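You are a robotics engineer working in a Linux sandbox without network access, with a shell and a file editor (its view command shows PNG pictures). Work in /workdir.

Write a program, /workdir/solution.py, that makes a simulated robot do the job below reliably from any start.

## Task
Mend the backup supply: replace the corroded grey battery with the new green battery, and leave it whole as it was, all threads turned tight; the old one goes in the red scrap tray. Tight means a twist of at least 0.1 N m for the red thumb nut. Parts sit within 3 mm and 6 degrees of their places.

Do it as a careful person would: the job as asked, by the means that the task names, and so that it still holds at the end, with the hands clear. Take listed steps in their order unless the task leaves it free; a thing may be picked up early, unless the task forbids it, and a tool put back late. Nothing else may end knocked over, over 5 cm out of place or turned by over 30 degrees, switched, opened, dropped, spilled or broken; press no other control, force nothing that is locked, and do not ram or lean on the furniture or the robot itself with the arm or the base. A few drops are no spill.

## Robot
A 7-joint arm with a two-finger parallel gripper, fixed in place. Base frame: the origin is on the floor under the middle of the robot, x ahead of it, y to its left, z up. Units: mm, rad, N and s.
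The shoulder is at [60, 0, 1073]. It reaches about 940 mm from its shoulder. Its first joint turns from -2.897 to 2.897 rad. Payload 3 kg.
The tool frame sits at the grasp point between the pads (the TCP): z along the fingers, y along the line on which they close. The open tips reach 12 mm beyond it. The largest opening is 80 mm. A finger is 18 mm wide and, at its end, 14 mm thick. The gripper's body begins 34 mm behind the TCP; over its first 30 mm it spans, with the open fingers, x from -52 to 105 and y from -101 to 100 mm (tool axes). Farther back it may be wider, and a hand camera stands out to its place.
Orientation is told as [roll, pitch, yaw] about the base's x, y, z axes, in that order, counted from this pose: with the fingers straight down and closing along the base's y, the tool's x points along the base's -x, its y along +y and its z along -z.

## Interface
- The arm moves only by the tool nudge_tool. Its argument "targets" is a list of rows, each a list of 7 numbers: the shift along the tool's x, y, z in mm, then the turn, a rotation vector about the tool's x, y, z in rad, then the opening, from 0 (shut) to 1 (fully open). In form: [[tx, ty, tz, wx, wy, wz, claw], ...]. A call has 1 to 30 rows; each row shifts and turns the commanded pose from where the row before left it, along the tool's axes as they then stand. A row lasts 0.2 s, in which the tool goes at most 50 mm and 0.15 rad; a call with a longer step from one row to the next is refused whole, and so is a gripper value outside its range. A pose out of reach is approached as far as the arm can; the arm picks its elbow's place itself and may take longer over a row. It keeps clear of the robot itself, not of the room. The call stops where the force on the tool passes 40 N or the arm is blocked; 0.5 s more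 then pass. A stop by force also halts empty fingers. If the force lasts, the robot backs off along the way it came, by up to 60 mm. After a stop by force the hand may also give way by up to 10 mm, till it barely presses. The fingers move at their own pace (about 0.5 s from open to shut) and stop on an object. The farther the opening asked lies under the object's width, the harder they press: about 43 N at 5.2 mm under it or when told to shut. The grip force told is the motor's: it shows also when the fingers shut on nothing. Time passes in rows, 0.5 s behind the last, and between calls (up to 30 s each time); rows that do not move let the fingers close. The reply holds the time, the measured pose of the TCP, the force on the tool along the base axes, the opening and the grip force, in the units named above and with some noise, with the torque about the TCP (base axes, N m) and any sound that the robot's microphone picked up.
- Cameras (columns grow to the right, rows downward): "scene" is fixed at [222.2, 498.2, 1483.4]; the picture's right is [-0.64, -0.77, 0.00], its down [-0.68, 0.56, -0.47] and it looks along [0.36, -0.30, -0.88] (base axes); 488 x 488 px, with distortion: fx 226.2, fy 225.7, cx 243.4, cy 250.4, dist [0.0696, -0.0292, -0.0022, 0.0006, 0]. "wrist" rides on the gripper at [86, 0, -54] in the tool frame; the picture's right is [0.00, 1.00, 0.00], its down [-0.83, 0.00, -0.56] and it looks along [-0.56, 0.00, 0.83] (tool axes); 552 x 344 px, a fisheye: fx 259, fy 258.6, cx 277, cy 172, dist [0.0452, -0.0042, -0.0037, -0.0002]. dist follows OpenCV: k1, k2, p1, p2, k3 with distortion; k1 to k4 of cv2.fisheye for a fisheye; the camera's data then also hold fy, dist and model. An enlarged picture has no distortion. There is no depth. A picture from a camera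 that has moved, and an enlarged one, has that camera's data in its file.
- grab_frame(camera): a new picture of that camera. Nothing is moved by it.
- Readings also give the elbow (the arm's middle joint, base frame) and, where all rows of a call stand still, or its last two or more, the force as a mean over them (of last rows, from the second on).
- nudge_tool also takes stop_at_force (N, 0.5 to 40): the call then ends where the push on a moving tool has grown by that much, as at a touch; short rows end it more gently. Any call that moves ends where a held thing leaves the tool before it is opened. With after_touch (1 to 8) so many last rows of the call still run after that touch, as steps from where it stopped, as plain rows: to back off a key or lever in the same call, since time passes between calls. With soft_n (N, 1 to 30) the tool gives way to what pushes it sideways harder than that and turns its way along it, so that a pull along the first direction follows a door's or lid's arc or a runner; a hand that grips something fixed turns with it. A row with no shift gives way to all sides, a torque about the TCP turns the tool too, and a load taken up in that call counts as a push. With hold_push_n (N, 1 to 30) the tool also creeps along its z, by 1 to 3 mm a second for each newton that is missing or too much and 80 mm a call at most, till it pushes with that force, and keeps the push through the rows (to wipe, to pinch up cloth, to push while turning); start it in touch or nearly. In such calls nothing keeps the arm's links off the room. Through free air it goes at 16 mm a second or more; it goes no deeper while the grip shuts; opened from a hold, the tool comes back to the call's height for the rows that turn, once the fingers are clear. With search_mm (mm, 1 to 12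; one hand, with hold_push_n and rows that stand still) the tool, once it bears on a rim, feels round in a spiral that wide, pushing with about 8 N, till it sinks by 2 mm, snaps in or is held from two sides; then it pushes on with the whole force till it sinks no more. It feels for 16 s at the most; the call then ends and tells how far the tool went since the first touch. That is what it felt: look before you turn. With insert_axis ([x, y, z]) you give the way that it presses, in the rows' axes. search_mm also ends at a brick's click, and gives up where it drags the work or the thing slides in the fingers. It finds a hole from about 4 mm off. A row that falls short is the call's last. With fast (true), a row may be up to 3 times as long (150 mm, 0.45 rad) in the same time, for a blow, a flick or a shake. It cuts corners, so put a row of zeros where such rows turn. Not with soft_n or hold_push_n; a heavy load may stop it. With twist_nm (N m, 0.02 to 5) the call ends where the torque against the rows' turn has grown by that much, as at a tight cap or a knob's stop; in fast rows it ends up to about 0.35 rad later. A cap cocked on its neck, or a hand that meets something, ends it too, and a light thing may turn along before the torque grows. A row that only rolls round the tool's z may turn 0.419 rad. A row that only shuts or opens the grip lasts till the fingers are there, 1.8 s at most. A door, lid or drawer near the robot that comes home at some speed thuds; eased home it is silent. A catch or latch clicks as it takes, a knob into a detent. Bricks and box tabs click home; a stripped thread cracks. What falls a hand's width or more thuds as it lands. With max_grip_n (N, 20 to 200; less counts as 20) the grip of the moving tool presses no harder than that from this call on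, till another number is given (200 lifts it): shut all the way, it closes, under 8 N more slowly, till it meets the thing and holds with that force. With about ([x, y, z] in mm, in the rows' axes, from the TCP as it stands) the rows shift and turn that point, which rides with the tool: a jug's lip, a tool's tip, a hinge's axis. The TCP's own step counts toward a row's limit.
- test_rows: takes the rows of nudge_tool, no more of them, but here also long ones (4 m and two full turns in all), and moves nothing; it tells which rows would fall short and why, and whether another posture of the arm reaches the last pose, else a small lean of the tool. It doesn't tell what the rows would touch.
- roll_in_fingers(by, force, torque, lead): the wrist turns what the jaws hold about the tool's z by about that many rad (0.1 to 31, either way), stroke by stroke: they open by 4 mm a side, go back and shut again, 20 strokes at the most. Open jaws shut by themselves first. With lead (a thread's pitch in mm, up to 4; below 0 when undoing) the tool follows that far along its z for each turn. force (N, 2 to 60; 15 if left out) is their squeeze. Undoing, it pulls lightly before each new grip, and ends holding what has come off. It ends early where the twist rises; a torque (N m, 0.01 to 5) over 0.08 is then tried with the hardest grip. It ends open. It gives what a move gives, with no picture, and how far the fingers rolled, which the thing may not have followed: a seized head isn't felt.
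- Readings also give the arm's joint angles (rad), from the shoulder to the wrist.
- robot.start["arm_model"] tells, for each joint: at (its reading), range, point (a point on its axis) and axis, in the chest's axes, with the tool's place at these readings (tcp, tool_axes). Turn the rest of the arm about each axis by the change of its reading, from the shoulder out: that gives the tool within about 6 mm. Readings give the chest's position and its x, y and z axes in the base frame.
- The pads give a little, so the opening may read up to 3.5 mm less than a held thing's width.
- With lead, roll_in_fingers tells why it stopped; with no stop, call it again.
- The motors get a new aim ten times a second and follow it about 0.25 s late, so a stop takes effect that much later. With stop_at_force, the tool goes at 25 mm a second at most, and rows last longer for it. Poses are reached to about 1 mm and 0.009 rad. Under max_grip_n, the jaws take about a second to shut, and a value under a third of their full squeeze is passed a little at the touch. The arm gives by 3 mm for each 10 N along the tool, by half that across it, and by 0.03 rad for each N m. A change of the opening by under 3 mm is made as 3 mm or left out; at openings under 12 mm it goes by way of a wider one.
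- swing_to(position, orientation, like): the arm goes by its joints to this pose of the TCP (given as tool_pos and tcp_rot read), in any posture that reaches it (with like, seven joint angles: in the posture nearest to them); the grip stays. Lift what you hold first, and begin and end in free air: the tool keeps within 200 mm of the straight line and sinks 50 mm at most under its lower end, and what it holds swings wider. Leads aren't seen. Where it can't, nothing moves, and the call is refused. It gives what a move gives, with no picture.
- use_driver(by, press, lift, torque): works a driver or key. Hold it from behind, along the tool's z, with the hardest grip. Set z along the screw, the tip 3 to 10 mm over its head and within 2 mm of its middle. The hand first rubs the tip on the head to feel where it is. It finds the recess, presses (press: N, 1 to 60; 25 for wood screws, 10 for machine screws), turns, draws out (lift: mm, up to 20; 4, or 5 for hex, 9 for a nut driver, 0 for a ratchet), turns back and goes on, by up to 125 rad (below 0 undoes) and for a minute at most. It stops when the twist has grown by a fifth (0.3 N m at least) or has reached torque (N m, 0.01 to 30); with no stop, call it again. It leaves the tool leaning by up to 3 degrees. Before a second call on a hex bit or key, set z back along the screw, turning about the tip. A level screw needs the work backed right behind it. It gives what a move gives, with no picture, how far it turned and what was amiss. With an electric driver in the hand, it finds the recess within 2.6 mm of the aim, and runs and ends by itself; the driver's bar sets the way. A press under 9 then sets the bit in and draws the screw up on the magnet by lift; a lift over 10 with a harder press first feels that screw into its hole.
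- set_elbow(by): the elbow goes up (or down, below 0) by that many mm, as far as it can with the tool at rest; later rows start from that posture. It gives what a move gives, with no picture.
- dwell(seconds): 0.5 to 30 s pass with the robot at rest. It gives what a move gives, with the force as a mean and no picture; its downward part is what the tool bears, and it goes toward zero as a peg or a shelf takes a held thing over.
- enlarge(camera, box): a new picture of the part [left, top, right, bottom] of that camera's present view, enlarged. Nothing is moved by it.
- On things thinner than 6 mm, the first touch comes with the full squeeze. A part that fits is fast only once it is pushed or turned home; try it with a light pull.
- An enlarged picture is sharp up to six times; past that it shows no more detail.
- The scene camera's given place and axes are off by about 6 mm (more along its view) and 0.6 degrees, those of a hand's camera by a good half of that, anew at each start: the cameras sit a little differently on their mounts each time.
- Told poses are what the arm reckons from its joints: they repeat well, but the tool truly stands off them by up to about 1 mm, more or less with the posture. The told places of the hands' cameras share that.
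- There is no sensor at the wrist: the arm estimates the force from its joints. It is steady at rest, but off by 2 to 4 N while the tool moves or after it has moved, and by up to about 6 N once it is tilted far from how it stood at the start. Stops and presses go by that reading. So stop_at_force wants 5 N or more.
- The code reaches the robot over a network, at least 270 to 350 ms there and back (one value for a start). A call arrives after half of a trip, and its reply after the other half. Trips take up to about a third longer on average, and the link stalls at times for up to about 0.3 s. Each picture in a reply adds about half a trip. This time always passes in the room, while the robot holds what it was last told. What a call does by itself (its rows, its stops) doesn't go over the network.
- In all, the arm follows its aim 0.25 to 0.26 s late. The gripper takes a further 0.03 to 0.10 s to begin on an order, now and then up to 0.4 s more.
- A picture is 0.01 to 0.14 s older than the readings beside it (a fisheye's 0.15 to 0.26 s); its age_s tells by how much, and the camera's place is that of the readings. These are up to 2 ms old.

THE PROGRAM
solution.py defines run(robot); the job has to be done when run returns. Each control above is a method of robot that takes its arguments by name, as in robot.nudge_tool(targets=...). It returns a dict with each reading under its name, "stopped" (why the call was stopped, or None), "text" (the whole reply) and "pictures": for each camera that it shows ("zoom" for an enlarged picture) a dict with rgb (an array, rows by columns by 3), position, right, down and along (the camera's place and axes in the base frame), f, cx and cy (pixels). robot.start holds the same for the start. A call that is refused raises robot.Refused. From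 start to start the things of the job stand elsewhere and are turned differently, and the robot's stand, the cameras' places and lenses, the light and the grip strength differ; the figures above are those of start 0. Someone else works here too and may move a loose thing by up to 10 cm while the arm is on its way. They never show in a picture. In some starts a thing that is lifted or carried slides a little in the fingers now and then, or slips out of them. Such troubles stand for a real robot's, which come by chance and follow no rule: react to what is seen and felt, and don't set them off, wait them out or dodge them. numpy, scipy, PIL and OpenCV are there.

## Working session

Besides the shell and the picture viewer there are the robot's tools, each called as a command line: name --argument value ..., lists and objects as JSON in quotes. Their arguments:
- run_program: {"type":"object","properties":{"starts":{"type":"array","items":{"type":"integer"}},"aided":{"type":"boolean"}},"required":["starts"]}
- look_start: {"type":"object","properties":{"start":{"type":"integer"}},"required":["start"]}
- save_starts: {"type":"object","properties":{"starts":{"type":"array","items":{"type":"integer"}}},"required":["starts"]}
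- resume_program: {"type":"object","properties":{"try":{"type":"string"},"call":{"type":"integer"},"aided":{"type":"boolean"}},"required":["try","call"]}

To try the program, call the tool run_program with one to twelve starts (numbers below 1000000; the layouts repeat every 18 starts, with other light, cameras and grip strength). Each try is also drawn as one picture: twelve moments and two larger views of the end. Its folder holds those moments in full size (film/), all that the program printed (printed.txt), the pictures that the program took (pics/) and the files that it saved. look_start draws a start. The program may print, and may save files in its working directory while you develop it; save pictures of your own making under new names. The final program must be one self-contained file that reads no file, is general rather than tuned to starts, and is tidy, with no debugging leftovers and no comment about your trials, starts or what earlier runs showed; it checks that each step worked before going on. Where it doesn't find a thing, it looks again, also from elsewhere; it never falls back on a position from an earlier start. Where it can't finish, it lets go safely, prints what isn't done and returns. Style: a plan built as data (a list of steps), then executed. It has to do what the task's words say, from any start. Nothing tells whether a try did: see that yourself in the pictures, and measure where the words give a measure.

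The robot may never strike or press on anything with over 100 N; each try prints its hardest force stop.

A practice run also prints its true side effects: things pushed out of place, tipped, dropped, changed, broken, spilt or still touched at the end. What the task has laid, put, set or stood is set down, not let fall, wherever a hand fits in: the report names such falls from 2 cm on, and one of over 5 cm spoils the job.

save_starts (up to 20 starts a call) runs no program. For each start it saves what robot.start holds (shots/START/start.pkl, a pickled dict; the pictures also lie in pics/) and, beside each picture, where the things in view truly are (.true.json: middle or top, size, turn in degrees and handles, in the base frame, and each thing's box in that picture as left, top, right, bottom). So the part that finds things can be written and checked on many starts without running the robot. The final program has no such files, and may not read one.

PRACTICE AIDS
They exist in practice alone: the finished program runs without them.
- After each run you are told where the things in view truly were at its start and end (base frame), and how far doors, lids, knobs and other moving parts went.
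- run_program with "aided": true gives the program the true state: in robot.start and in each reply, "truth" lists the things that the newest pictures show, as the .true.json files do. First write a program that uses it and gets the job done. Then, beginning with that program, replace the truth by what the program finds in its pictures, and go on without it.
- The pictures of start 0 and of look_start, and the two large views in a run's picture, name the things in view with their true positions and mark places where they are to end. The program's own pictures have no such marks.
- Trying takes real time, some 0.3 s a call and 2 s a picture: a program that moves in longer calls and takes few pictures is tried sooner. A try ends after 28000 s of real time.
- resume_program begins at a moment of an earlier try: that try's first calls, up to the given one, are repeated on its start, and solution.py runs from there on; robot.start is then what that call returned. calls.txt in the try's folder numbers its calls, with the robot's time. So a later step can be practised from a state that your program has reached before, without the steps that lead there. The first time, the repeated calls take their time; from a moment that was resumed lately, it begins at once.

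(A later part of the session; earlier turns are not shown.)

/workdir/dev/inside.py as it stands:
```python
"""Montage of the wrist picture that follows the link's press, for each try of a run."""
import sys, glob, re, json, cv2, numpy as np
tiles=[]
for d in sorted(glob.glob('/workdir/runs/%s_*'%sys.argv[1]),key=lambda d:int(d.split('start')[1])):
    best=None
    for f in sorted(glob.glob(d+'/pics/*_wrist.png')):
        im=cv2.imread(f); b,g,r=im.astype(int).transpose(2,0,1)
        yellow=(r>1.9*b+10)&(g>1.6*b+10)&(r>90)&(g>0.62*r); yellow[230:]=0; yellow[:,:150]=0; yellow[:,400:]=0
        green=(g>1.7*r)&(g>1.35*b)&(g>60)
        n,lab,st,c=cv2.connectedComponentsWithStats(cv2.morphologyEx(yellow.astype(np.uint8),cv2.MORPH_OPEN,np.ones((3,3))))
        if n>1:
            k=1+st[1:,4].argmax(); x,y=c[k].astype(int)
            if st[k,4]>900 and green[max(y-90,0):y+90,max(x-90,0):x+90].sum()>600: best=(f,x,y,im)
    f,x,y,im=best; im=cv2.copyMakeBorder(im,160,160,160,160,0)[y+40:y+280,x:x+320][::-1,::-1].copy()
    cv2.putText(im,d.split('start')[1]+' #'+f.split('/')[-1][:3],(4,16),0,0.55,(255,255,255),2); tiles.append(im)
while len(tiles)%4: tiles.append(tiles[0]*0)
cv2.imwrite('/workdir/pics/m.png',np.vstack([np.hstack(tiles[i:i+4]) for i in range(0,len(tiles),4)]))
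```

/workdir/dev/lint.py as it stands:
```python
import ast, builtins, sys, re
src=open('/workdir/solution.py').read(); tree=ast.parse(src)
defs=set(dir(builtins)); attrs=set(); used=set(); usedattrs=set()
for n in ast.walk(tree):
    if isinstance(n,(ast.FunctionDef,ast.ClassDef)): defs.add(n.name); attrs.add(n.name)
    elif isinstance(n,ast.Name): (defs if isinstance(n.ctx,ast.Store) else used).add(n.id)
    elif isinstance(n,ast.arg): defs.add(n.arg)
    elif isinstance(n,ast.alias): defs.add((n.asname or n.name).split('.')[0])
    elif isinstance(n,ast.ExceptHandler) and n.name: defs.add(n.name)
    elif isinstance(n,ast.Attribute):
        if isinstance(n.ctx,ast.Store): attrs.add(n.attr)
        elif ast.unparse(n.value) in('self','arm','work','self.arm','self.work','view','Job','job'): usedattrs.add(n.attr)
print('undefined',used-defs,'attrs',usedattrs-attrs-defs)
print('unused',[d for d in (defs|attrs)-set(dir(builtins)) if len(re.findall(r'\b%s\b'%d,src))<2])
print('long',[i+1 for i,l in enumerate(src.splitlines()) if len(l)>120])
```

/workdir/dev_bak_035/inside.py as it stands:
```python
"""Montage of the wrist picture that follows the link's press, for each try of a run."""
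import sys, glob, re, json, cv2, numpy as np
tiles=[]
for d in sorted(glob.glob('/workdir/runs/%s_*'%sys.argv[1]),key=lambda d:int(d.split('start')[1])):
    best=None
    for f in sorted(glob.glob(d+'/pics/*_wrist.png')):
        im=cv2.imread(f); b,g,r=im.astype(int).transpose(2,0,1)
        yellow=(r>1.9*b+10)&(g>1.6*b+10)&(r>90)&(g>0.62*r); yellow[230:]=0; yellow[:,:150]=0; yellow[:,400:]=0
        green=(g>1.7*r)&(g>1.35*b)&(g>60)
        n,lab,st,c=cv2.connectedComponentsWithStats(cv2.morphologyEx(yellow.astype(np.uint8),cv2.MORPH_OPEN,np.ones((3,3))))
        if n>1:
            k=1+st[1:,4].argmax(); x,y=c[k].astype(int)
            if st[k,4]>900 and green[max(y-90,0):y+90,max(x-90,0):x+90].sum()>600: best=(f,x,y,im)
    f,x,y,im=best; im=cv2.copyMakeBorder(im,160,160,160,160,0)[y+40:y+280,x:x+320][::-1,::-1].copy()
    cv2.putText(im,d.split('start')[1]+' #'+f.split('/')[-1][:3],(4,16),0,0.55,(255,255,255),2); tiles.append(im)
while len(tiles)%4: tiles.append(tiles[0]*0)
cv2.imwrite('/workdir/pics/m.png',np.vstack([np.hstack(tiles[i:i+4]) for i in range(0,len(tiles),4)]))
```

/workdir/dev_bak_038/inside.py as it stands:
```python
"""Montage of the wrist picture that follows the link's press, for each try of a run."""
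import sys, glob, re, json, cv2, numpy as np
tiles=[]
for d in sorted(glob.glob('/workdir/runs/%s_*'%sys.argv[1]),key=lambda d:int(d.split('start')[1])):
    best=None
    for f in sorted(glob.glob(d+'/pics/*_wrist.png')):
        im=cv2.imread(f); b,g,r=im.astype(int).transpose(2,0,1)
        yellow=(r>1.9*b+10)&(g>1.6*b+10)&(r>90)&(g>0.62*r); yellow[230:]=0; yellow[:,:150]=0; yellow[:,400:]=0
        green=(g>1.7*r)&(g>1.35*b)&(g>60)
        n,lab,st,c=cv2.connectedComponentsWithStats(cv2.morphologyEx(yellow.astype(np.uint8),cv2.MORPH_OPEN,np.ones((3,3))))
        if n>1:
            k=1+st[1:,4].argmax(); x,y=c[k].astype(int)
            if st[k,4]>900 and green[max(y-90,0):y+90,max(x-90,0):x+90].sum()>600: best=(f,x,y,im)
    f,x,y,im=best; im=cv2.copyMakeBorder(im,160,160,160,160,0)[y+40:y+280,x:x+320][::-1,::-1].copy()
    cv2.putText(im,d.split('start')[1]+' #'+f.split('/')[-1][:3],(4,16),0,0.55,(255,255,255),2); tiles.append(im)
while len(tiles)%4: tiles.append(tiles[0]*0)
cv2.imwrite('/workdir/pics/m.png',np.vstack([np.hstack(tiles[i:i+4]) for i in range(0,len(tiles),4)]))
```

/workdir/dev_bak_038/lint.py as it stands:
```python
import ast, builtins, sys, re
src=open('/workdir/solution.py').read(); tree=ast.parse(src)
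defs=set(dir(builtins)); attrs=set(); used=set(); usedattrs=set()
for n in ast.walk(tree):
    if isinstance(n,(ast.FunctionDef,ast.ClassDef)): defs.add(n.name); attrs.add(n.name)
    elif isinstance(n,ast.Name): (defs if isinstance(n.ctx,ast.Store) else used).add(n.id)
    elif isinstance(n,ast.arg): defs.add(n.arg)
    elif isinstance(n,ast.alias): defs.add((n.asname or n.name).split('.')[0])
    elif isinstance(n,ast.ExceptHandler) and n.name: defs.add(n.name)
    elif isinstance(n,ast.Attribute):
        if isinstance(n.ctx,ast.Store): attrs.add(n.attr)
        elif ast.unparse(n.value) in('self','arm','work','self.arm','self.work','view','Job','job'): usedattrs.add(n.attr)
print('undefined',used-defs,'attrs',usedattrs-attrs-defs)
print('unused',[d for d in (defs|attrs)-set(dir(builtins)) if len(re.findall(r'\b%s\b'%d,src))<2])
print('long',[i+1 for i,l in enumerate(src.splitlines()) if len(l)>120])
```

run_program --starts '[112,113,114,115,116,117,118,119,120,121,122,123]'

```text
start 112: the program ran to its end; ended at 823 s after 212 calls; force stops 0; side effects: none; picture: runs/042_start112/film.png
truly, at the start (base frame, mm): small backup supply middle [469.0, 354.0, 791.0], turned -54.0 degrees; new green battery middle [578.0, 532.0, 766.0], turned -64.0 degrees; battery cover middle [451.0, 378.0, 820.0], turned -54.0 degrees; red thumb nut middle [485.0, 332.0, 842.0], turned -54.0 degrees; red scrap tray top [750.0, 283.0, 744.0], turned 135.0 degrees; blue key switch middle [166.0, 725.0, 752.0], turned -45.0 degrees; green play keycap middle [212.0, 771.0, 745.0], turned -45.0 degrees
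truly, at the end (base frame, mm): small backup supply middle [468.0, 353.0, 791.0], turned -55.0 degrees; battery cover middle [451.0, 378.0, 820.0], turned -55.0 degrees; red thumb nut middle [484.0, 331.0, 842.0], turned -64.0 degrees; corroded grey battery middle [751.0, 283.0, 770.0], turned 15.0 degrees; red scrap tray top [750.0, 283.0, 744.0], turned 135.0 degrees; red scrap tray middle [750.0, 283.0, 752.0], turned -45.0 degrees
Done: the new battery is in, the supply is closed, and the old battery is in the scrap tray.

start 113: the program ran to its end; ended at 785 s after 226 calls; force stops 0; side effects: none; picture: runs/042_start113/film.png
truly, at the start (base frame, mm): small backup supply middle [564.0, 380.0, 791.0], turned -46.0 degrees; new green battery middle [633.0, 548.0, 766.0], turned 176.0 degrees; battery cover middle [543.0, 401.0, 820.0], turned -46.0 degrees; red thumb nut middle [583.0, 360.0, 842.0], turned -46.0 degrees; red scrap tray top [891.0, 283.0, 744.0], turned 135.0 degrees
truly, at the end (base frame, mm): small backup supply middle [564.0, 379.0, 791.0], turned -46.0 degrees; battery cover middle [543.0, 400.0, 820.0], turned -46.0 degrees; red thumb nut middle [583.0, 360.0, 842.0], turned -39.0 degrees; corroded grey battery middle [875.0, 279.0, 770.0], turned 15.0 degrees; red scrap tray middle [891.0, 283.0, 752.0], turned -45.0 degrees
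Done: the new battery is in, the supply is closed, and the old battery is in the scrap tray.

start 114: the program ran to its end; ended at 751 s after 199 calls; force stops 0; side effects: none; picture: runs/042_start114/film.png
truly, at the start (base frame, mm): small backup supply middle [494.0, -168.0, 791.0], turned -94.0 degrees; new green battery middle [702.0, 64.0, 766.0], turned 132.0 degrees; battery cover middle [497.0, -138.0, 820.0], turned -94.0 degrees; red thumb nut middle [492.0, -195.0, 842.0], turned -94.0 degrees; red scrap tray top [680.0, -430.0, 744.0], turned 90.0 degrees
truly, at the end (base frame, mm): small backup supply middle [494.0, -168.0, 791.0], turned -95.0 degrees; battery cover middle [497.0, -137.0, 820.0], turned -95.0 degrees; red thumb nut middle [492.0, -195.0, 842.0], turned 114.0 degrees; corroded grey battery middle [681.0, -430.0, 770.0], turned -90.0 degrees; red scrap tray top [680.0, -430.0, 744.0], turned 90.0 degrees; red scrap tray middle [680.0, -430.0, 752.0], turned -90.0 degrees
Done: the new battery is in, the supply is closed, and the old battery is in the scrap tray.

start 115: the program ran to its end; ended at 978 s after 265 calls; force stops 0; side effects: none; picture: runs/042_start115/film.png
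truly, at the start (base frame, mm): small backup supply middle [504.0, -148.0, 791.0], turned -82.0 degrees; new green battery middle [709.0, 119.0, 766.0], turned 89.0 degrees; battery cover middle [500.0, -118.0, 820.0], turned -82.0 degrees; red thumb nut middle [508.0, -174.0, 842.0], turned -82.0 degrees; red scrap tray top [630.0, -430.0, 744.0], turned 90.0 degrees; blue key switch middle [530.0, 295.0, 752.0], turned -90.0 degrees; green play keycap middle [595.0, 295.0, 745.0], turned -90.0 degrees; red key switch middle [530.0, 340.0, 752.0], turned -90.0 degrees; plain silver knob middle [655.0, 295.0, 748.0], turned -90.0 degrees; grey skip keycap middle [595.0, 340.0, 745.0], turned -90.0 degrees; yellow key switch middle [530.0, 385.0, 752.0], turned -90.0 degrees; gold thumb nut middle [655.0, 340.0, 747.0], turned -90.0 degrees; white back keycap middle [595.0, 385.0, 745.0], turned -90.0 degrees; brown key switch middle [530.0, 430.0, 752.0], turned -90.0 degrees
truly, at the end (base frame, mm): small backup supply middle [504.0, -147.0, 791.0], turned -83.0 degrees; battery cover middle [500.0, -118.0, 820.0], turned -83.0 degrees; red thumb nut middle [507.0, -174.0, 842.0], turned 30.0 degrees; corroded grey battery middle [631.0, -430.0, 770.0], turned -180.0 degrees; red scrap tray top [630.0, -430.0, 744.0], turned 90.0 degrees; red scrap tray middle [630.0, -430.0, 752.0], turned -90.0 degrees; leaflet middle [872.0, -174.0, 873.0], turned -98.0 degrees
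Tried to turn the thumb nut on tight, but the part has slipped out of the fingers.
Done: the new battery is in, the supply is closed, and the old battery is in the scrap tray.

start 116: the program ran to its end; ended at 823 s after 230 calls; force stops 0; side effects: none; picture: runs/042_start116/film.png
truly, at the start (base frame, mm): small backup supply middle [554.0, -141.0, 791.0], turned -109.0 degrees; new green battery middle [558.0, 97.0, 766.0], turned 149.0 degrees; battery cover middle [563.0, -113.0, 820.0], turned -109.0 degrees; red thumb nut middle [545.0, -167.0, 842.0], turned -109.0 degrees; red scrap tray top [630.0, -430.0, 744.0], turned 90.0 degrees; red scrap tray middle [630.0, -430.0, 752.0], turned -90.0 degrees
truly, at the end (base frame, mm): small backup supply middle [552.0, -141.0, 791.0], turned -109.0 degrees; battery cover middle [562.0, -113.0, 820.0], turned -109.0 degrees; red thumb nut middle [544.0, -166.0, 842.0], turned 53.0 degrees; corroded grey battery middle [630.0, -431.0, 770.0], turned 180.0 degrees; red scrap tray top [630.0, -430.0, 744.0], turned 90.0 degrees; leaflet middle [853.0, -112.0, 873.0], turned -96.0 degrees; red scrap tray middle [630.0, -430.0, 752.0], turned -90.0 degrees
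Done: the new battery is in, the supply is closed, and the old battery is in the scrap tray.

start 117: the program ran to its end; ended at 805 s after 232 calls; force stops 0; side effects: none; picture: runs/042_start117/film.png
truly, at the start (base frame, mm): small backup supply middle [158.0, 471.0, 791.0], turned 6.0 degrees; new green battery middle [224.0, 693.0, 766.0], turned 24.0 degrees; battery cover middle [128.0, 467.0, 820.0], turned 6.0 degrees; red thumb nut middle [185.0, 474.0, 842.0], turned 6.0 degrees; red scrap tray top [380.0, 680.0, 744.0], turned 180.0 degrees; red scrap tray middle [380.0, 680.0, 752.0], turned 0.0 degrees
truly, at the end (base frame, mm): small backup supply middle [158.0, 470.0, 791.0], turned 6.0 degrees; battery cover middle [129.0, 467.0, 820.0], turned 6.0 degrees; red thumb nut middle [185.0, 473.0, 842.0], turned 25.0 degrees; corroded grey battery middle [381.0, 681.0, 770.0], turned 60.0 degrees; red scrap tray top [380.0, 680.0, 744.0], turned 180.0 degrees; red scrap tray middle [380.0, 680.0, 752.0], turned 0.0 degrees
Tried to put the new battery in, but the part has slipped out of the fingers.
Done: the new battery is in, the supply is closed, and the old battery is in the scrap tray.

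start 118: the program ran to its end; ended at 794 s after 208 calls; force stops 0; side effects: none; picture: runs/042_start118/film.png
truly, at the start (base frame, mm): small backup supply middle [628.0, 329.0, 791.0], turned -37.0 degrees; new green battery middle [526.0, 552.0, 766.0], turned 100.0 degrees; battery cover middle [604.0, 347.0, 820.0], turned -37.0 degrees; red thumb nut middle [649.0, 312.0, 842.0], turned -37.0 degrees; red scrap tray top [856.0, 247.0, 744.0], turned 135.0 degrees
truly, at the end (base frame, mm): small backup supply middle [627.0, 329.0, 791.0], turned -37.0 degrees; battery cover middle [603.0, 347.0, 820.0], turned -38.0 degrees; red thumb nut middle [649.0, 312.0, 842.0], turned -71.0 degrees; corroded grey battery middle [848.0, 246.0, 770.0], turned 15.0 degrees; red scrap tray top [856.0, 247.0, 744.0], turned 135.0 degrees; red scrap tray middle [856.0, 247.0, 752.0], turned -45.0 degrees; leaflet middle [891.0, 549.0, 873.0], turned -49.0 degrees
Done: the new battery is in, the supply is closed, and the old battery is in the scrap tray.

start 119: the program ran to its end; ended at 767 s after 218 calls; force stops 0; side effects: none; picture: runs/042_start119/film.png
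truly, at the start (base frame, mm): small backup supply middle [458.0, 455.0, 791.0], turned -75.0 degrees; new green battery middle [464.0, 687.0, 766.0], turned 122.0 degrees; battery cover middle [450.0, 484.0, 820.0], turned -75.0 degrees; red thumb nut middle [465.0, 429.0, 842.0], turned -75.0 degrees; red scrap tray top [785.0, 318.0, 744.0], turned 135.0 degrees
truly, at the end (base frame, mm): small backup supply middle [456.0, 453.0, 791.0], turned -75.0 degrees; battery cover middle [448.0, 482.0, 820.0], turned -75.0 degrees; red thumb nut middle [463.0, 427.0, 842.0], turned -68.0 degrees; corroded grey battery middle [785.0, 318.0, 770.0], turned 15.0 degrees; red scrap tray top [785.0, 318.0, 744.0], turned 135.0 degrees; red scrap tray middle [785.0, 318.0, 752.0], turned -45.0 degrees
Done: the new battery is in, the supply is closed, and the old battery is in the scrap tray.

start 120: the program ran to its end; ended at 834 s after 238 calls; force stops 0; side effects: none; picture: runs/042_start120/film.png
truly, at the start (base frame, mm): small backup supply middle [523.0, 295.0, 791.0], turned -42.0 degrees; new green battery middle [533.0, 557.0, 766.0], turned 86.0 degrees; battery cover middle [500.0, 315.0, 820.0], turned -42.0 degrees; red thumb nut middle [543.0, 277.0, 842.0], turned -42.0 degrees; red scrap tray top [785.0, 318.0, 744.0], turned 135.0 degrees; blue key switch middle [202.0, 760.0, 752.0], turned -45.0 degrees; red key switch middle [170.0, 792.0, 752.0], turned -45.0 degrees
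truly, at the end (base frame, mm): small backup supply middle [522.0, 294.0, 791.0], turned -42.0 degrees; battery cover middle [500.0, 315.0, 820.0], turned -42.0 degrees; red thumb nut middle [542.0, 276.0, 842.0], turned -16.0 degrees; corroded grey battery middle [786.0, 319.0, 770.0], turned 15.0 degrees; red scrap tray top [785.0, 318.0, 744.0], turned 135.0 degrees; red scrap tray middle [785.0, 318.0, 752.0], turned -45.0 degrees
Done: the new battery is in, the supply is closed, and the old battery is in the scrap tray.

start 121: the program ran to its end; ended at 779 s after 220 calls; force stops 0; side effects: none; picture: runs/042_start121/film.png
truly, at the start (base frame, mm): small backup supply middle [514.0, 21.0, 791.0], turned -139.0 degrees; new green battery middle [712.0, 186.0, 766.0], turned -106.0 degrees; battery cover middle [537.0, 41.0, 820.0], turned -139.0 degrees; red thumb nut middle [494.0, 4.0, 842.0], turned -139.0 degrees; red scrap tray top [585.0, -242.0, 744.0], turned -93.0 degrees; red scrap tray middle [585.0, -242.0, 752.0], turned 87.0 degrees
truly, at the end (base frame, mm): small backup supply middle [513.0, 21.0, 791.0], turned -139.0 degrees; battery cover middle [536.0, 41.0, 820.0], turned -140.0 degrees; red thumb nut middle [493.0, 4.0, 842.0], turned -126.0 degrees; corroded grey battery middle [585.0, -242.0, 770.0], turned 162.0 degrees; red scrap tray top [585.0, -242.0, 744.0], turned -93.0 degrees; red scrap tray middle [585.0, -242.0, 752.0], turned 87.0 degrees; blue key switch middle [580.0, 345.0, 752.0], turned -90.0 degrees; green play keycap middle [645.0, 345.0, 745.0], turned -90.0 degrees; red key switch middle [580.0, 390.0, 752.0], turned -90.0 degrees
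Tried to turn the thumb nut on tight, but the fingers missed the nut.
Done: the new battery is in, the supply is closed, and the old battery is in the scrap tray.

start 122: the program ran to its end; ended at 753 s after 214 calls; force stops 0; side effects: none; picture: runs/042_start122/film.png
truly, at the start (base frame, mm): small backup supply middle [510.0, -105.0, 791.0], turned -133.0 degrees; new green battery middle [661.0, 144.0, 766.0], turned 107.0 degrees; battery cover middle [530.0, -84.0, 820.0], turned -133.0 degrees; red thumb nut middle [491.0, -125.0, 842.0], turned -133.0 degrees; red scrap tray top [680.0, -380.0, 744.0], turned 90.0 degrees
truly, at the end (base frame, mm): small backup supply middle [509.0, -105.0, 791.0], turned -134.0 degrees; battery cover middle [530.0, -83.0, 820.0], turned -134.0 degrees; red thumb nut middle [490.0, -125.0, 842.0], turned -126.0 degrees; corroded grey battery middle [680.0, -381.0, 770.0], turned -165.0 degrees; red scrap tray top [680.0, -380.0, 744.0], turned 90.0 degrees; red scrap tray middle [680.0, -380.0, 752.0], turned -90.0 degrees
Done: the new battery is in, the supply is closed, and the old battery is in the scrap tray.

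start 123: the program ran to its end; ended at 816 s after 224 calls; force stops 0; side effects: none; picture: runs/042_start123/film.png
truly, at the start (base frame, mm): small backup supply middle [378.0, -550.0, 791.0], turned -135.0 degrees; new green battery middle [537.0, -339.0, 766.0], turned 16.0 degrees; battery cover middle [399.0, -529.0, 820.0], turned -135.0 degrees; red thumb nut middle [359.0, -569.0, 842.0], turned -135.0 degrees; red scrap tray top [247.0, -714.0, 744.0], turned 45.0 degrees
truly, at the end (base frame, mm): small backup supply middle [377.0, -550.0, 791.0], turned -136.0 degrees; battery cover middle [399.0, -529.0, 820.0], turned -135.0 degrees; red thumb nut middle [358.0, -569.0, 842.0], turned -130.0 degrees; corroded grey battery middle [247.0, -715.0, 770.0], turned 165.0 degrees; red scrap tray top [248.0, -714.0, 744.0], turned 45.0 degrees; red scrap tray middle [248.0, -714.0, 752.0], turned -135.0 degrees; leaflet middle [654.0, -622.0, 873.0], turned -153.0 degrees
Tried to put the old battery in the scrap tray, but the part has slipped out of the fingers.
Done: the new battery is in, the supply is closed, and the old battery is in the scrap tray.
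```

```bash
cd /workdir; python3 dev/inside.py 042; ls runs/042_start115 runs/042_start115/pics | head -30
```

```text
runs/042_start115:
calls.txt
film
film.png
pics
printed.txt
solution.py

runs/042_start115/pics:
000_scene.json
000_scene.png
000_wrist.json
000_wrist.png
002_wrist.json
002_wrist.png
005_wrist.json
005_wrist.png
007_wrist.json
007_wrist.png
010_wrist.json
010_wrist.png
013_wrist.json
013_wrist.png
016_wrist.json
016_wrist.png
020_wrist.json
020_wrist.png
024_wrist.json
024_wrist.png
026_wrist.json
```

View /workdir/pics/m.png

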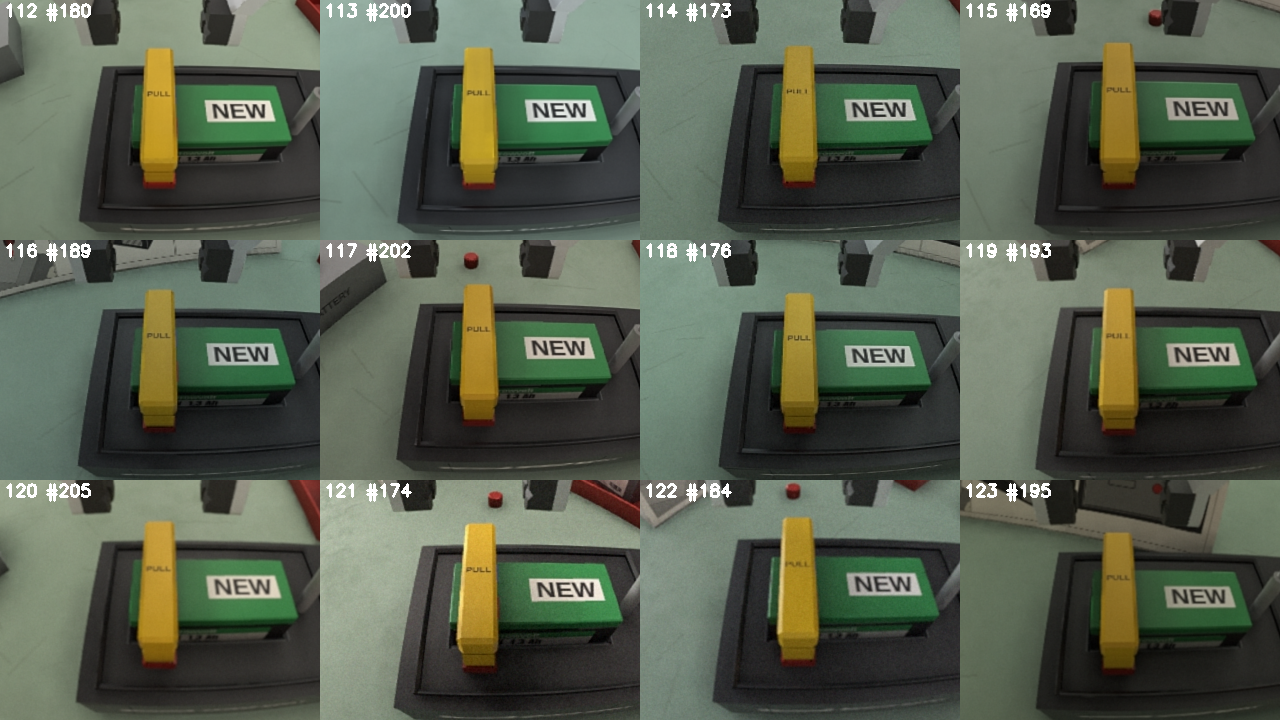

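run_program --starts '[124,125,126,127,128,129,5003,20417,77031,310442,650118,912345]'

```text
start 124: the program ran to its end; ended at 1048 s after 293 calls; force stops 0; side effects: none; picture: runs/043_start124/film.png
truly, at the start (base frame, mm): small backup supply middle [616.0, 493.0, 791.0], turned -23.0 degrees; new green battery middle [505.0, 661.0, 766.0], turned 30.0 degrees; battery cover middle [589.0, 505.0, 820.0], turned -23.0 degrees; red thumb nut middle [641.0, 482.0, 842.0], turned -23.0 degrees; red scrap tray top [820.0, 354.0, 744.0], turned 135.0 degrees
truly, at the end (base frame, mm): small backup supply middle [616.0, 493.0, 791.0], turned -23.0 degrees; battery cover middle [588.0, 505.0, 820.0], turned -23.0 degrees; red thumb nut middle [641.0, 482.0, 842.0], turned -34.0 degrees; corroded grey battery middle [821.0, 353.0, 770.0], turned 15.0 degrees; red scrap tray middle [820.0, 354.0, 752.0], turned -45.0 degrees; leaflet middle [908.0, 606.0, 873.0], turned -42.0 degrees
Tried to put the cover on, but the part has slipped out of the fingers.
Tried to turn the thumb nut on tight, but the part has slipped out of the fingers.
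Done: the new battery is in, the supply is closed, and the old battery is in the scrap tray.

start 125: the program ran to its end; ended at 770 s after 211 calls; force stops 0; side effects: none; picture: runs/043_start125/film.png
truly, at the start (base frame, mm): small backup supply middle [503.0, 35.0, 791.0], turned -81.0 degrees; new green battery middle [702.0, 202.0, 766.0], turned 161.0 degrees; battery cover middle [498.0, 64.0, 820.0], turned -81.0 degrees; red thumb nut middle [507.0, 8.0, 842.0], turned -81.0 degrees; red scrap tray top [625.0, -213.0, 744.0], turned 127.0 degrees; blue key switch middle [580.0, 395.0, 752.0], turned -90.0 degrees; red key switch middle [580.0, 440.0, 752.0], turned -90.0 degrees; green play keycap middle [645.0, 395.0, 745.0], turned -90.0 degrees; yellow key switch middle [580.0, 485.0, 752.0], turned -90.0 degrees; grey skip keycap middle [645.0, 440.0, 745.0], turned -90.0 degrees; plain silver knob middle [705.0, 395.0, 748.0], turned -90.0 degrees; white back keycap middle [645.0, 485.0, 745.0], turned -90.0 degrees; gold thumb nut middle [705.0, 440.0, 747.0], turned -90.0 degrees; brown key switch middle [580.0, 530.0, 752.0], turned -90.0 degrees; plain silver knob middle [705.0, 485.0, 748.0], turned -90.0 degrees; orange pause keycap middle [645.0, 530.0, 745.0], turned -90.0 degrees
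truly, at the end (base frame, mm): small backup supply middle [502.0, 35.0, 791.0], turned -81.0 degrees; battery cover middle [497.0, 65.0, 820.0], turned -81.0 degrees; red thumb nut middle [506.0, 8.0, 842.0], turned -34.0 degrees; corroded grey battery middle [626.0, -213.0, 770.0], turned -158.0 degrees; red scrap tray top [625.0, -213.0, 744.0], turned 127.0 degrees; red scrap tray middle [625.0, -213.0, 752.0], turned -53.0 degrees; blue key switch middle [580.0, 395.0, 752.0], turned -90.0 degrees
Done: the new battery is in, the supply is closed, and the old battery is in the scrap tray.

start 126: the program ran to its end; ended at 783 s after 217 calls; force stops 0; side effects: none; picture: runs/043_start126/film.png
truly, at the start (base frame, mm): small backup supply middle [617.0, 304.0, 791.0], turned -85.0 degrees; new green battery middle [463.0, 614.0, 766.0], turned -69.0 degrees; battery cover middle [615.0, 334.0, 820.0], turned -85.0 degrees; red thumb nut middle [619.0, 277.0, 842.0], turned -85.0 degrees; red scrap tray top [891.0, 212.0, 744.0], turned 135.0 degrees
truly, at the end (base frame, mm): small backup supply middle [616.0, 303.0, 791.0], turned -86.0 degrees; battery cover middle [614.0, 333.0, 820.0], turned -86.0 degrees; red thumb nut middle [618.0, 276.0, 842.0], turned -62.0 degrees; corroded grey battery middle [873.0, 209.0, 770.0], turned 15.0 degrees; red scrap tray top [891.0, 212.0, 744.0], turned 135.0 degrees; red scrap tray middle [891.0, 212.0, 752.0], turned -45.0 degrees; leaflet middle [961.0, 441.0, 873.0], turned -42.0 degrees
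Done: the new battery is in, the supply is closed, and the old battery is in the scrap tray.

start 127: the program ran to its end; ended at 824 s after 237 calls; force stops 0; side effects: none; picture: runs/043_start127/film.png
truly, at the start (base frame, mm): small backup supply middle [274.0, 480.0, 791.0], turned -40.0 degrees; new green battery middle [274.0, 804.0, 766.0], turned 163.0 degrees; battery cover middle [251.0, 500.0, 820.0], turned -40.0 degrees; red thumb nut middle [295.0, 463.0, 842.0], turned -40.0 degrees; red scrap tray top [643.0, 460.0, 744.0], turned 135.0 degrees
truly, at the end (base frame, mm): small backup supply middle [274.0, 480.0, 791.0], turned -40.0 degrees; battery cover middle [251.0, 499.0, 820.0], turned -40.0 degrees; red thumb nut middle [294.0, 462.0, 842.0], turned -6.0 degrees; corroded grey battery middle [644.0, 460.0, 770.0], turned 30.0 degrees; red scrap tray top [643.0, 460.0, 744.0], turned 135.0 degrees; red scrap tray middle [643.0, 460.0, 752.0], turned -45.0 degrees
Tried to lift off the cover, but the part has slipped out of the fingers.
Done: the new battery is in, the supply is closed, and the old battery is in the scrap tray.

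start 128: the program ran to its end; ended at 913 s after 260 calls; force stops 0; side effects: none; picture: runs/043_start128/film.png
truly, at the start (base frame, mm): small backup supply middle [513.0, 428.0, 791.0], turned -33.0 degrees; new green battery middle [460.0, 721.0, 766.0], turned -32.0 degrees; battery cover middle [487.0, 444.0, 820.0], turned -33.0 degrees; red thumb nut middle [535.0, 413.0, 842.0], turned -33.0 degrees; red scrap tray top [785.0, 247.0, 744.0], turned 135.0 degrees; blue key switch middle [202.0, 689.0, 752.0], turned -45.0 degrees; red key switch middle [170.0, 721.0, 752.0], turned -45.0 degrees; green play keycap middle [247.0, 735.0, 745.0], turned -45.0 degrees; yellow key switch middle [138.0, 753.0, 752.0], turned -45.0 degrees; grey skip keycap middle [216.0, 767.0, 745.0], turned -45.0 degrees; brown key switch middle [106.0, 785.0, 752.0], turned -45.0 degrees; plain silver knob middle [290.0, 778.0, 748.0], turned -45.0 degrees; white back keycap middle [184.0, 799.0, 745.0], turned -45.0 degrees; gold thumb nut middle [258.0, 810.0, 747.0], turned -45.0 degrees; orange pause keycap middle [152.0, 831.0, 745.0], turned -45.0 degrees; plain silver knob middle [226.0, 841.0, 748.0], turned -45.0 degrees
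truly, at the end (base frame, mm): small backup supply middle [513.0, 427.0, 791.0], turned -33.0 degrees; battery cover middle [487.0, 444.0, 820.0], turned -33.0 degrees; red thumb nut middle [535.0, 413.0, 842.0], turned -97.0 degrees; corroded grey battery middle [786.0, 248.0, 770.0], turned 15.0 degrees; red scrap tray top [785.0, 247.0, 744.0], turned 135.0 degrees; red scrap tray middle [785.0, 247.0, 752.0], turned -45.0 degrees; leaflet middle [846.0, 545.0, 873.0], turned -44.0 degrees
Tried to lift off the cover, but the part has slipped out of the fingers.
Done: the new battery is in, the supply is closed, and the old battery is in the scrap tray.

start 129: the program ran to its end; ended at 774 s after 223 calls; force stops 0; side effects: none; picture: runs/043_start129/film.png
truly, at the start (base frame, mm): small backup supply middle [437.0, -154.0, 791.0], turned -97.0 degrees; new green battery middle [608.0, 51.0, 766.0], turned -54.0 degrees; battery cover middle [440.0, -124.0, 820.0], turned -97.0 degrees; red thumb nut middle [433.0, -180.0, 842.0], turned -97.0 degrees; red scrap tray top [622.0, -307.0, 744.0], turned 18.0 degrees; red scrap tray middle [622.0, -307.0, 752.0], turned -162.0 degrees
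truly, at the end (base frame, mm): small backup supply middle [436.0, -154.0, 791.0], turned -97.0 degrees; battery cover middle [439.0, -124.0, 820.0], turned -97.0 degrees; red thumb nut middle [433.0, -181.0, 842.0], turned -66.0 degrees; corroded grey battery middle [622.0, -307.0, 770.0], turned 123.0 degrees; red scrap tray middle [622.0, -307.0, 752.0], turned -162.0 degrees
Tried to pull out the link, but the part has slipped out of the fingers.
Done: the new battery is in, the supply is closed, and the old battery is in the scrap tray.

start 5003: the program ran to its end; ended at 801 s after 231 calls; force stops 0; side effects: none; picture: runs/043_start5003/film.png
truly, at the start (base frame, mm): small backup supply middle [503.0, 34.0, 791.0], turned -81.0 degrees; new green battery middle [703.0, 202.0, 766.0], turned 161.0 degrees; battery cover middle [498.0, 64.0, 820.0], turned -81.0 degrees; red thumb nut middle [507.0, 8.0, 842.0], turned -81.0 degrees; red scrap tray top [625.0, -213.0, 744.0], turned 127.0 degrees; blue key switch middle [580.0, 395.0, 752.0], turned -90.0 degrees; red key switch middle [580.0, 440.0, 752.0], turned -90.0 degrees; yellow key switch middle [580.0, 485.0, 752.0], turned -90.0 degrees; green play keycap middle [645.0, 395.0, 745.0], turned -90.0 degrees; grey skip keycap middle [645.0, 440.0, 745.0], turned -90.0 degrees; brown key switch middle [580.0, 530.0, 752.0], turned -90.0 degrees; white back keycap middle [645.0, 485.0, 745.0], turned -90.0 degrees; plain silver knob middle [705.0, 395.0, 748.0], turned -90.0 degrees
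truly, at the end (base frame, mm): small backup supply middle [502.0, 34.0, 791.0], turned -81.0 degrees; battery cover middle [498.0, 64.0, 820.0], turned -81.0 degrees; red thumb nut middle [506.0, 8.0, 842.0], turned 144.0 degrees; corroded grey battery middle [625.0, -213.0, 770.0], turned -158.0 degrees; red scrap tray top [625.0, -213.0, 744.0], turned 127.0 degrees; red scrap tray middle [625.0, -213.0, 752.0], turned -53.0 degrees; blue key switch middle [580.0, 395.0, 752.0], turned -90.0 degrees
Tried to plug the link in, but the part has slipped out of the fingers.
Done: the new battery is in, the supply is closed, and the old battery is in the scrap tray.

start 20417: the program ran to its end; ended at 807 s after 237 calls; force stops 0; side effects: none; picture: runs/043_start20417/film.png
truly, at the start (base frame, mm): small backup supply middle [564.0, 380.0, 791.0], turned -46.0 degrees; new green battery middle [633.0, 548.0, 766.0], turned 176.0 degrees; battery cover middle [543.0, 401.0, 820.0], turned -46.0 degrees; red thumb nut middle [583.0, 360.0, 842.0], turned -46.0 degrees; red scrap tray top [891.0, 283.0, 744.0], turned 135.0 degrees; blue key switch middle [308.0, 725.0, 752.0], turned -45.0 degrees
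truly, at the end (base frame, mm): small backup supply middle [563.0, 379.0, 791.0], turned -46.0 degrees; battery cover middle [542.0, 401.0, 820.0], turned -46.0 degrees; red thumb nut middle [582.0, 360.0, 842.0], turned -36.0 degrees; corroded grey battery middle [874.0, 279.0, 770.0], turned 15.0 degrees; red scrap tray top [891.0, 283.0, 744.0], turned 135.0 degrees; red scrap tray middle [891.0, 283.0, 752.0], turned -45.0 degrees
Done: the new battery is in, the supply is closed, and the old battery is in the scrap tray.

start 77031: the program ran to its end; ended at 751 s after 215 calls; force stops 0; side effects: none; picture: runs/043_start77031/film.png
truly, at the start (base frame, mm): small backup supply middle [158.0, 471.0, 791.0], turned 6.0 degrees; new green battery middle [224.0, 693.0, 766.0], turned 24.0 degrees; battery cover middle [128.0, 467.0, 820.0], turned 6.0 degrees; red thumb nut middle [185.0, 474.0, 842.0], turned 6.0 degrees; red scrap tray top [380.0, 680.0, 744.0], turned 180.0 degrees; red scrap tray middle [380.0, 680.0, 752.0], turned 0.0 degrees
truly, at the end (base frame, mm): small backup supply middle [158.0, 470.0, 791.0], turned 6.0 degrees; battery cover middle [128.0, 467.0, 820.0], turned 6.0 degrees; red thumb nut middle [184.0, 472.0, 842.0], turned 23.0 degrees; corroded grey battery middle [381.0, 680.0, 770.0], turned 60.0 degrees; red scrap tray top [380.0, 680.0, 744.0], turned 180.0 degrees; red scrap tray middle [380.0, 680.0, 752.0], turned 0.0 degrees
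Done: the new battery is in, the supply is closed, and the old battery is in the scrap tray.

start 310442: the program ran to its end; ended at 760 s after 211 calls; force stops 0; side effects: none; picture: runs/043_start310442/film.png
truly, at the start (base frame, mm): small backup supply middle [510.0, -105.0, 791.0], turned -133.0 degrees; new green battery middle [661.0, 144.0, 766.0], turned 107.0 degrees; battery cover middle [530.0, -84.0, 820.0], turned -133.0 degrees; red thumb nut middle [491.0, -125.0, 842.0], turned -133.0 degrees; red scrap tray top [680.0, -380.0, 744.0], turned 90.0 degrees
truly, at the end (base frame, mm): small backup supply middle [509.0, -105.0, 791.0], turned -133.0 degrees; battery cover middle [530.0, -83.0, 820.0], turned -133.0 degrees; red thumb nut middle [491.0, -125.0, 842.0], turned -124.0 degrees; corroded grey battery middle [680.0, -380.0, 770.0], turned -165.0 degrees; red scrap tray top [680.0, -380.0, 744.0], turned 90.0 degrees; red scrap tray middle [680.0, -380.0, 752.0], turned -90.0 degrees
Done: the new battery is in, the supply is closed, and the old battery is in the scrap tray.

start 650118: the program ran to its end; ended at 807 s after 245 calls; force stops 0; side effects: none; picture: runs/043_start650118/film.png
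truly, at the start (base frame, mm): small backup supply middle [523.0, 295.0, 791.0], turned -42.0 degrees; new green battery middle [533.0, 557.0, 766.0], turned 86.0 degrees; battery cover middle [500.0, 315.0, 820.0], turned -42.0 degrees; red thumb nut middle [543.0, 277.0, 842.0], turned -42.0 degrees; red scrap tray top [785.0, 318.0, 744.0], turned 135.0 degrees; blue key switch middle [202.0, 760.0, 752.0], turned -45.0 degrees
truly, at the end (base frame, mm): small backup supply middle [523.0, 294.0, 791.0], turned -42.0 degrees; battery cover middle [500.0, 315.0, 820.0], turned -42.0 degrees; red thumb nut middle [543.0, 276.0, 842.0], turned -8.0 degrees; corroded grey battery middle [785.0, 318.0, 770.0], turned 15.0 degrees; red scrap tray top [785.0, 318.0, 744.0], turned 135.0 degrees; red scrap tray middle [785.0, 318.0, 752.0], turned -45.0 degrees
Done: the new battery is in, the supply is closed, and the old battery is in the scrap tray.

start 912345: the program ran to its end; ended at 776 s after 203 calls; force stops 0; side effects: none; picture: runs/043_start912345/film.png
truly, at the start (base frame, mm): small backup supply middle [378.0, -550.0, 791.0], turned -135.0 degrees; new green battery middle [537.0, -339.0, 766.0], turned 16.0 degrees; battery cover middle [399.0, -529.0, 820.0], turned -135.0 degrees; red thumb nut middle [359.0, -569.0, 842.0], turned -135.0 degrees; red scrap tray top [247.0, -714.0, 744.0], turned 45.0 degrees
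truly, at the end (base frame, mm): small backup supply middle [378.0, -550.0, 791.0], turned -136.0 degrees; battery cover middle [400.0, -529.0, 820.0], turned -136.0 degrees; red thumb nut middle [358.0, -569.0, 842.0], turned 173.0 degrees; corroded grey battery middle [247.0, -714.0, 770.0], turned 165.0 degrees; red scrap tray top [247.0, -714.0, 744.0], turned 45.0 degrees; red scrap tray middle [247.0, -714.0, 752.0], turned -135.0 degrees; leaflet middle [653.0, -623.0, 873.0], turned -153.0 degrees
Done: the new battery is in, the supply is closed, and the old battery is in the scrap tray.
```

```bash
cd /workdir; python3 dev/inside.py 043; cmp solution.py final_v2.py && cmp solution.py runs/043_start912345/solution.py && cmp solution.py runs/042_start112/solution.py && echo same; python3 dev/lint.py; grep -n -i "truth\|open(\|pickle\|imwrite\|DEV\|debug\|start [0-9]\|trial\|earlier run" solution.py; cat runs/04[23]_*/printed.txt | sort | uniq -c; grep -l slipped runs/04[23]_*/printed.txt | wc -l; sed -n 1,45p solution.py
```

```text
same
undefined set() attrs set()
unused []
long []
     24 Done: the new battery is in, the supply is closed, and the old battery is in the scrap tray.
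      2 Tried to lift off the cover, but the part has slipped out of the fingers.
      1 Tried to plug the link in, but the part has slipped out of the fingers.
      1 Tried to pull out the link, but the part has slipped out of the fingers.
      1 Tried to put the cover on, but the part has slipped out of the fingers.
      1 Tried to put the new battery in, but the part has slipped out of the fingers.
      1 Tried to put the old battery in the scrap tray, but the part has slipped out of the fingers.
      1 Tried to turn the thumb nut on tight, but the fingers missed the nut.
      2 Tried to turn the thumb nut on tight, but the part has slipped out of the fingers.
8
"""Replace the battery of the backup supply.

The parts are known by their shapes and colours. Each is found by matching its model to the
pictures, measured again just before it is touched, and measured once more in the fingers.
Poses are 4x4 matrices in the base frame; units are mm, rad and N.
"""
import collections
import contextlib
import functools
import itertools

import cv2
import numpy as np
from scipy import ndimage
from scipy.spatial import ConvexHull
from scipy.spatial.transform import Rotation

BENCH = 740.0
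DOWN = np.diag([-1.0, 1.0, -1.0, 1.0])
X, Y, UP = (1, 0, 0), (0, 1, 0), (0, 0, 1)
FACES, RIDGES = ([up for up in itertools.product((0, 1, -1), repeat=3) if np.abs(up).sum() == n] for n in (1, 2))


class Trouble(Exception):
    """Something went wrong that another attempt may mend."""


class OutOfReach(Trouble):
    """The arm fell short of a pose."""


class HemmedIn(Trouble):
    """A loose part lies where the fingers cannot get at it."""


MISHAPS = (Trouble, ValueError, ArithmeticError, LookupError, cv2.error)


def cheapest(options, extra=lambda value: 0.0):
    """Of (cost, value) options, the least cost plus extra(value) and its value; (inf, None) if none will do."""
    best = (np.inf, None)
    for cost, value in sorted(options, key=lambda option: option[0]):
        if cost >= best[0]:
            break
        best = min(best, (cost + extra(value), value), key=lambda option: option[0])
```

View /workdir/pics/m.png

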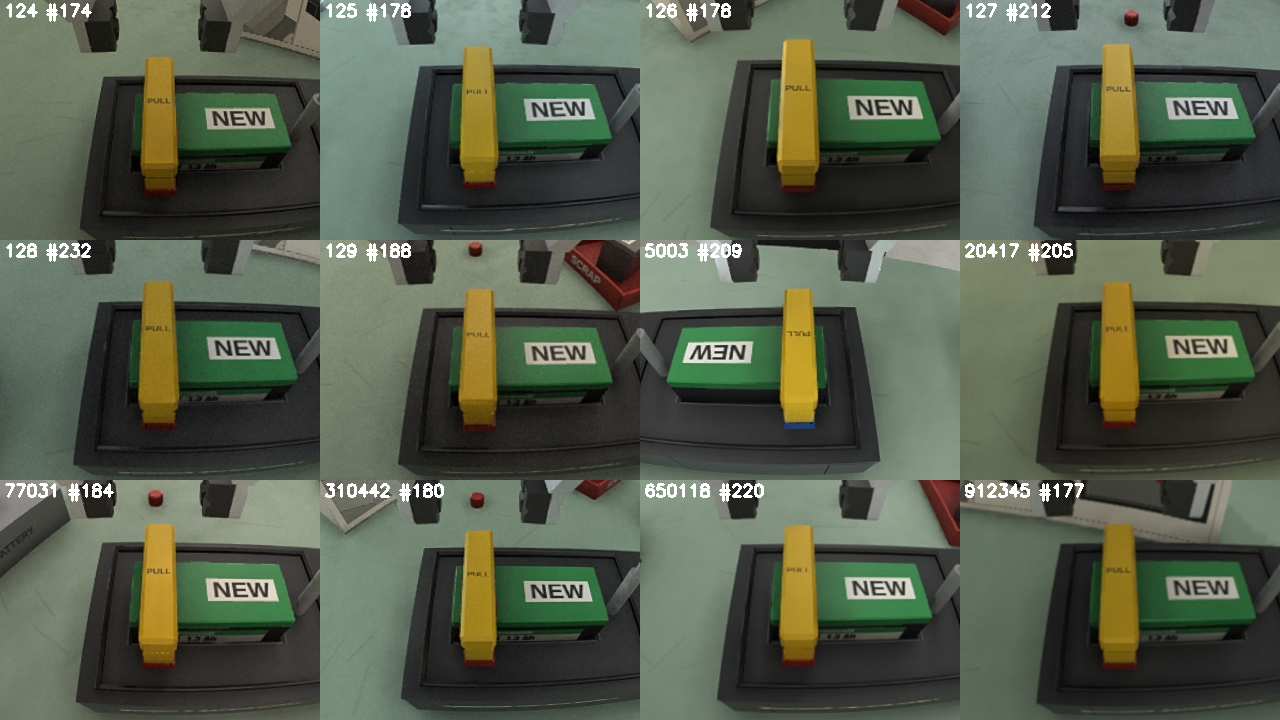

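View /workdir/runs/043_start124/film.png

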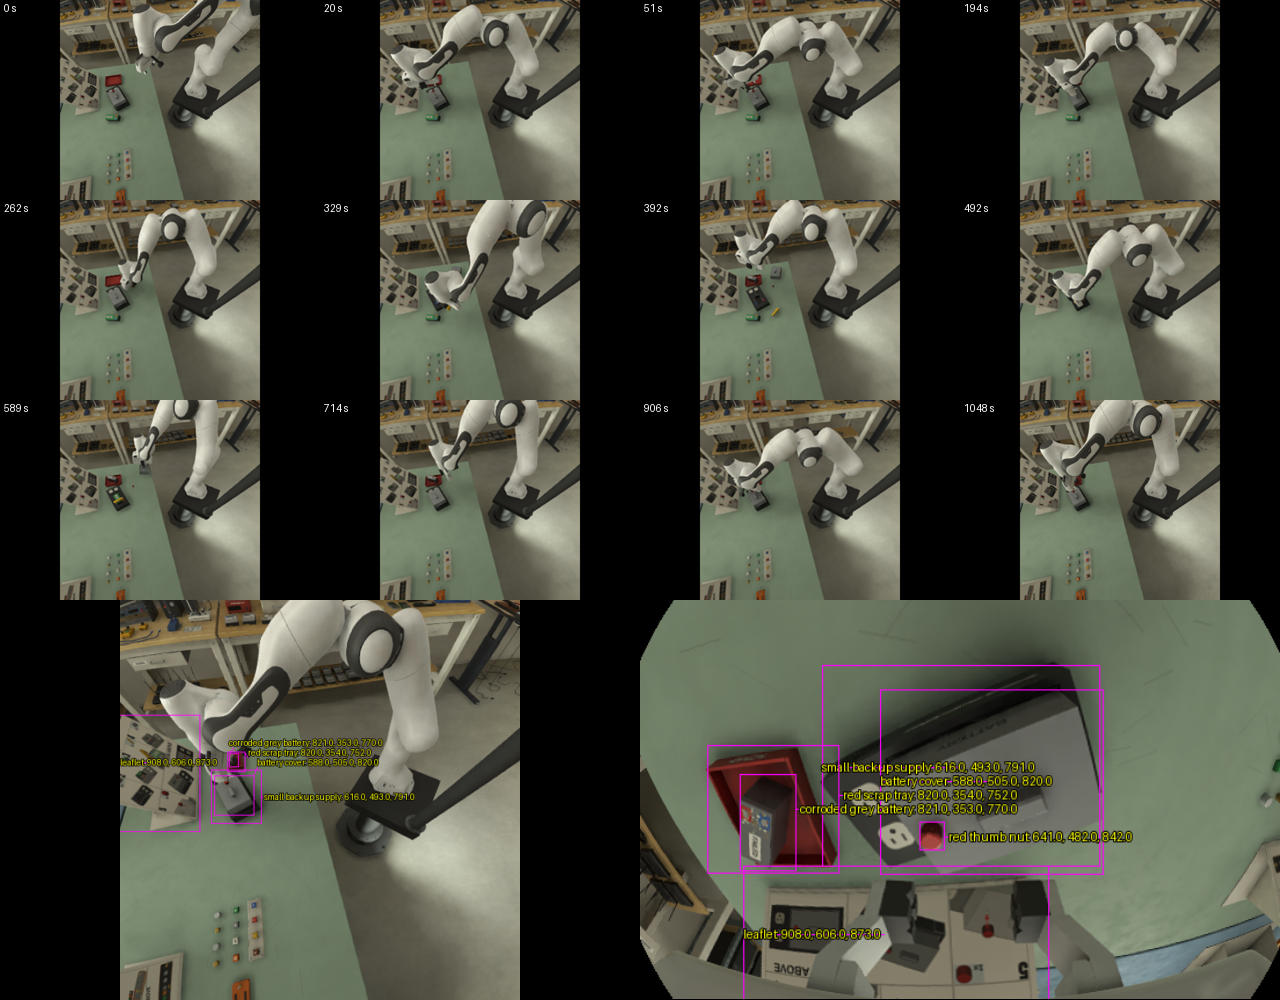

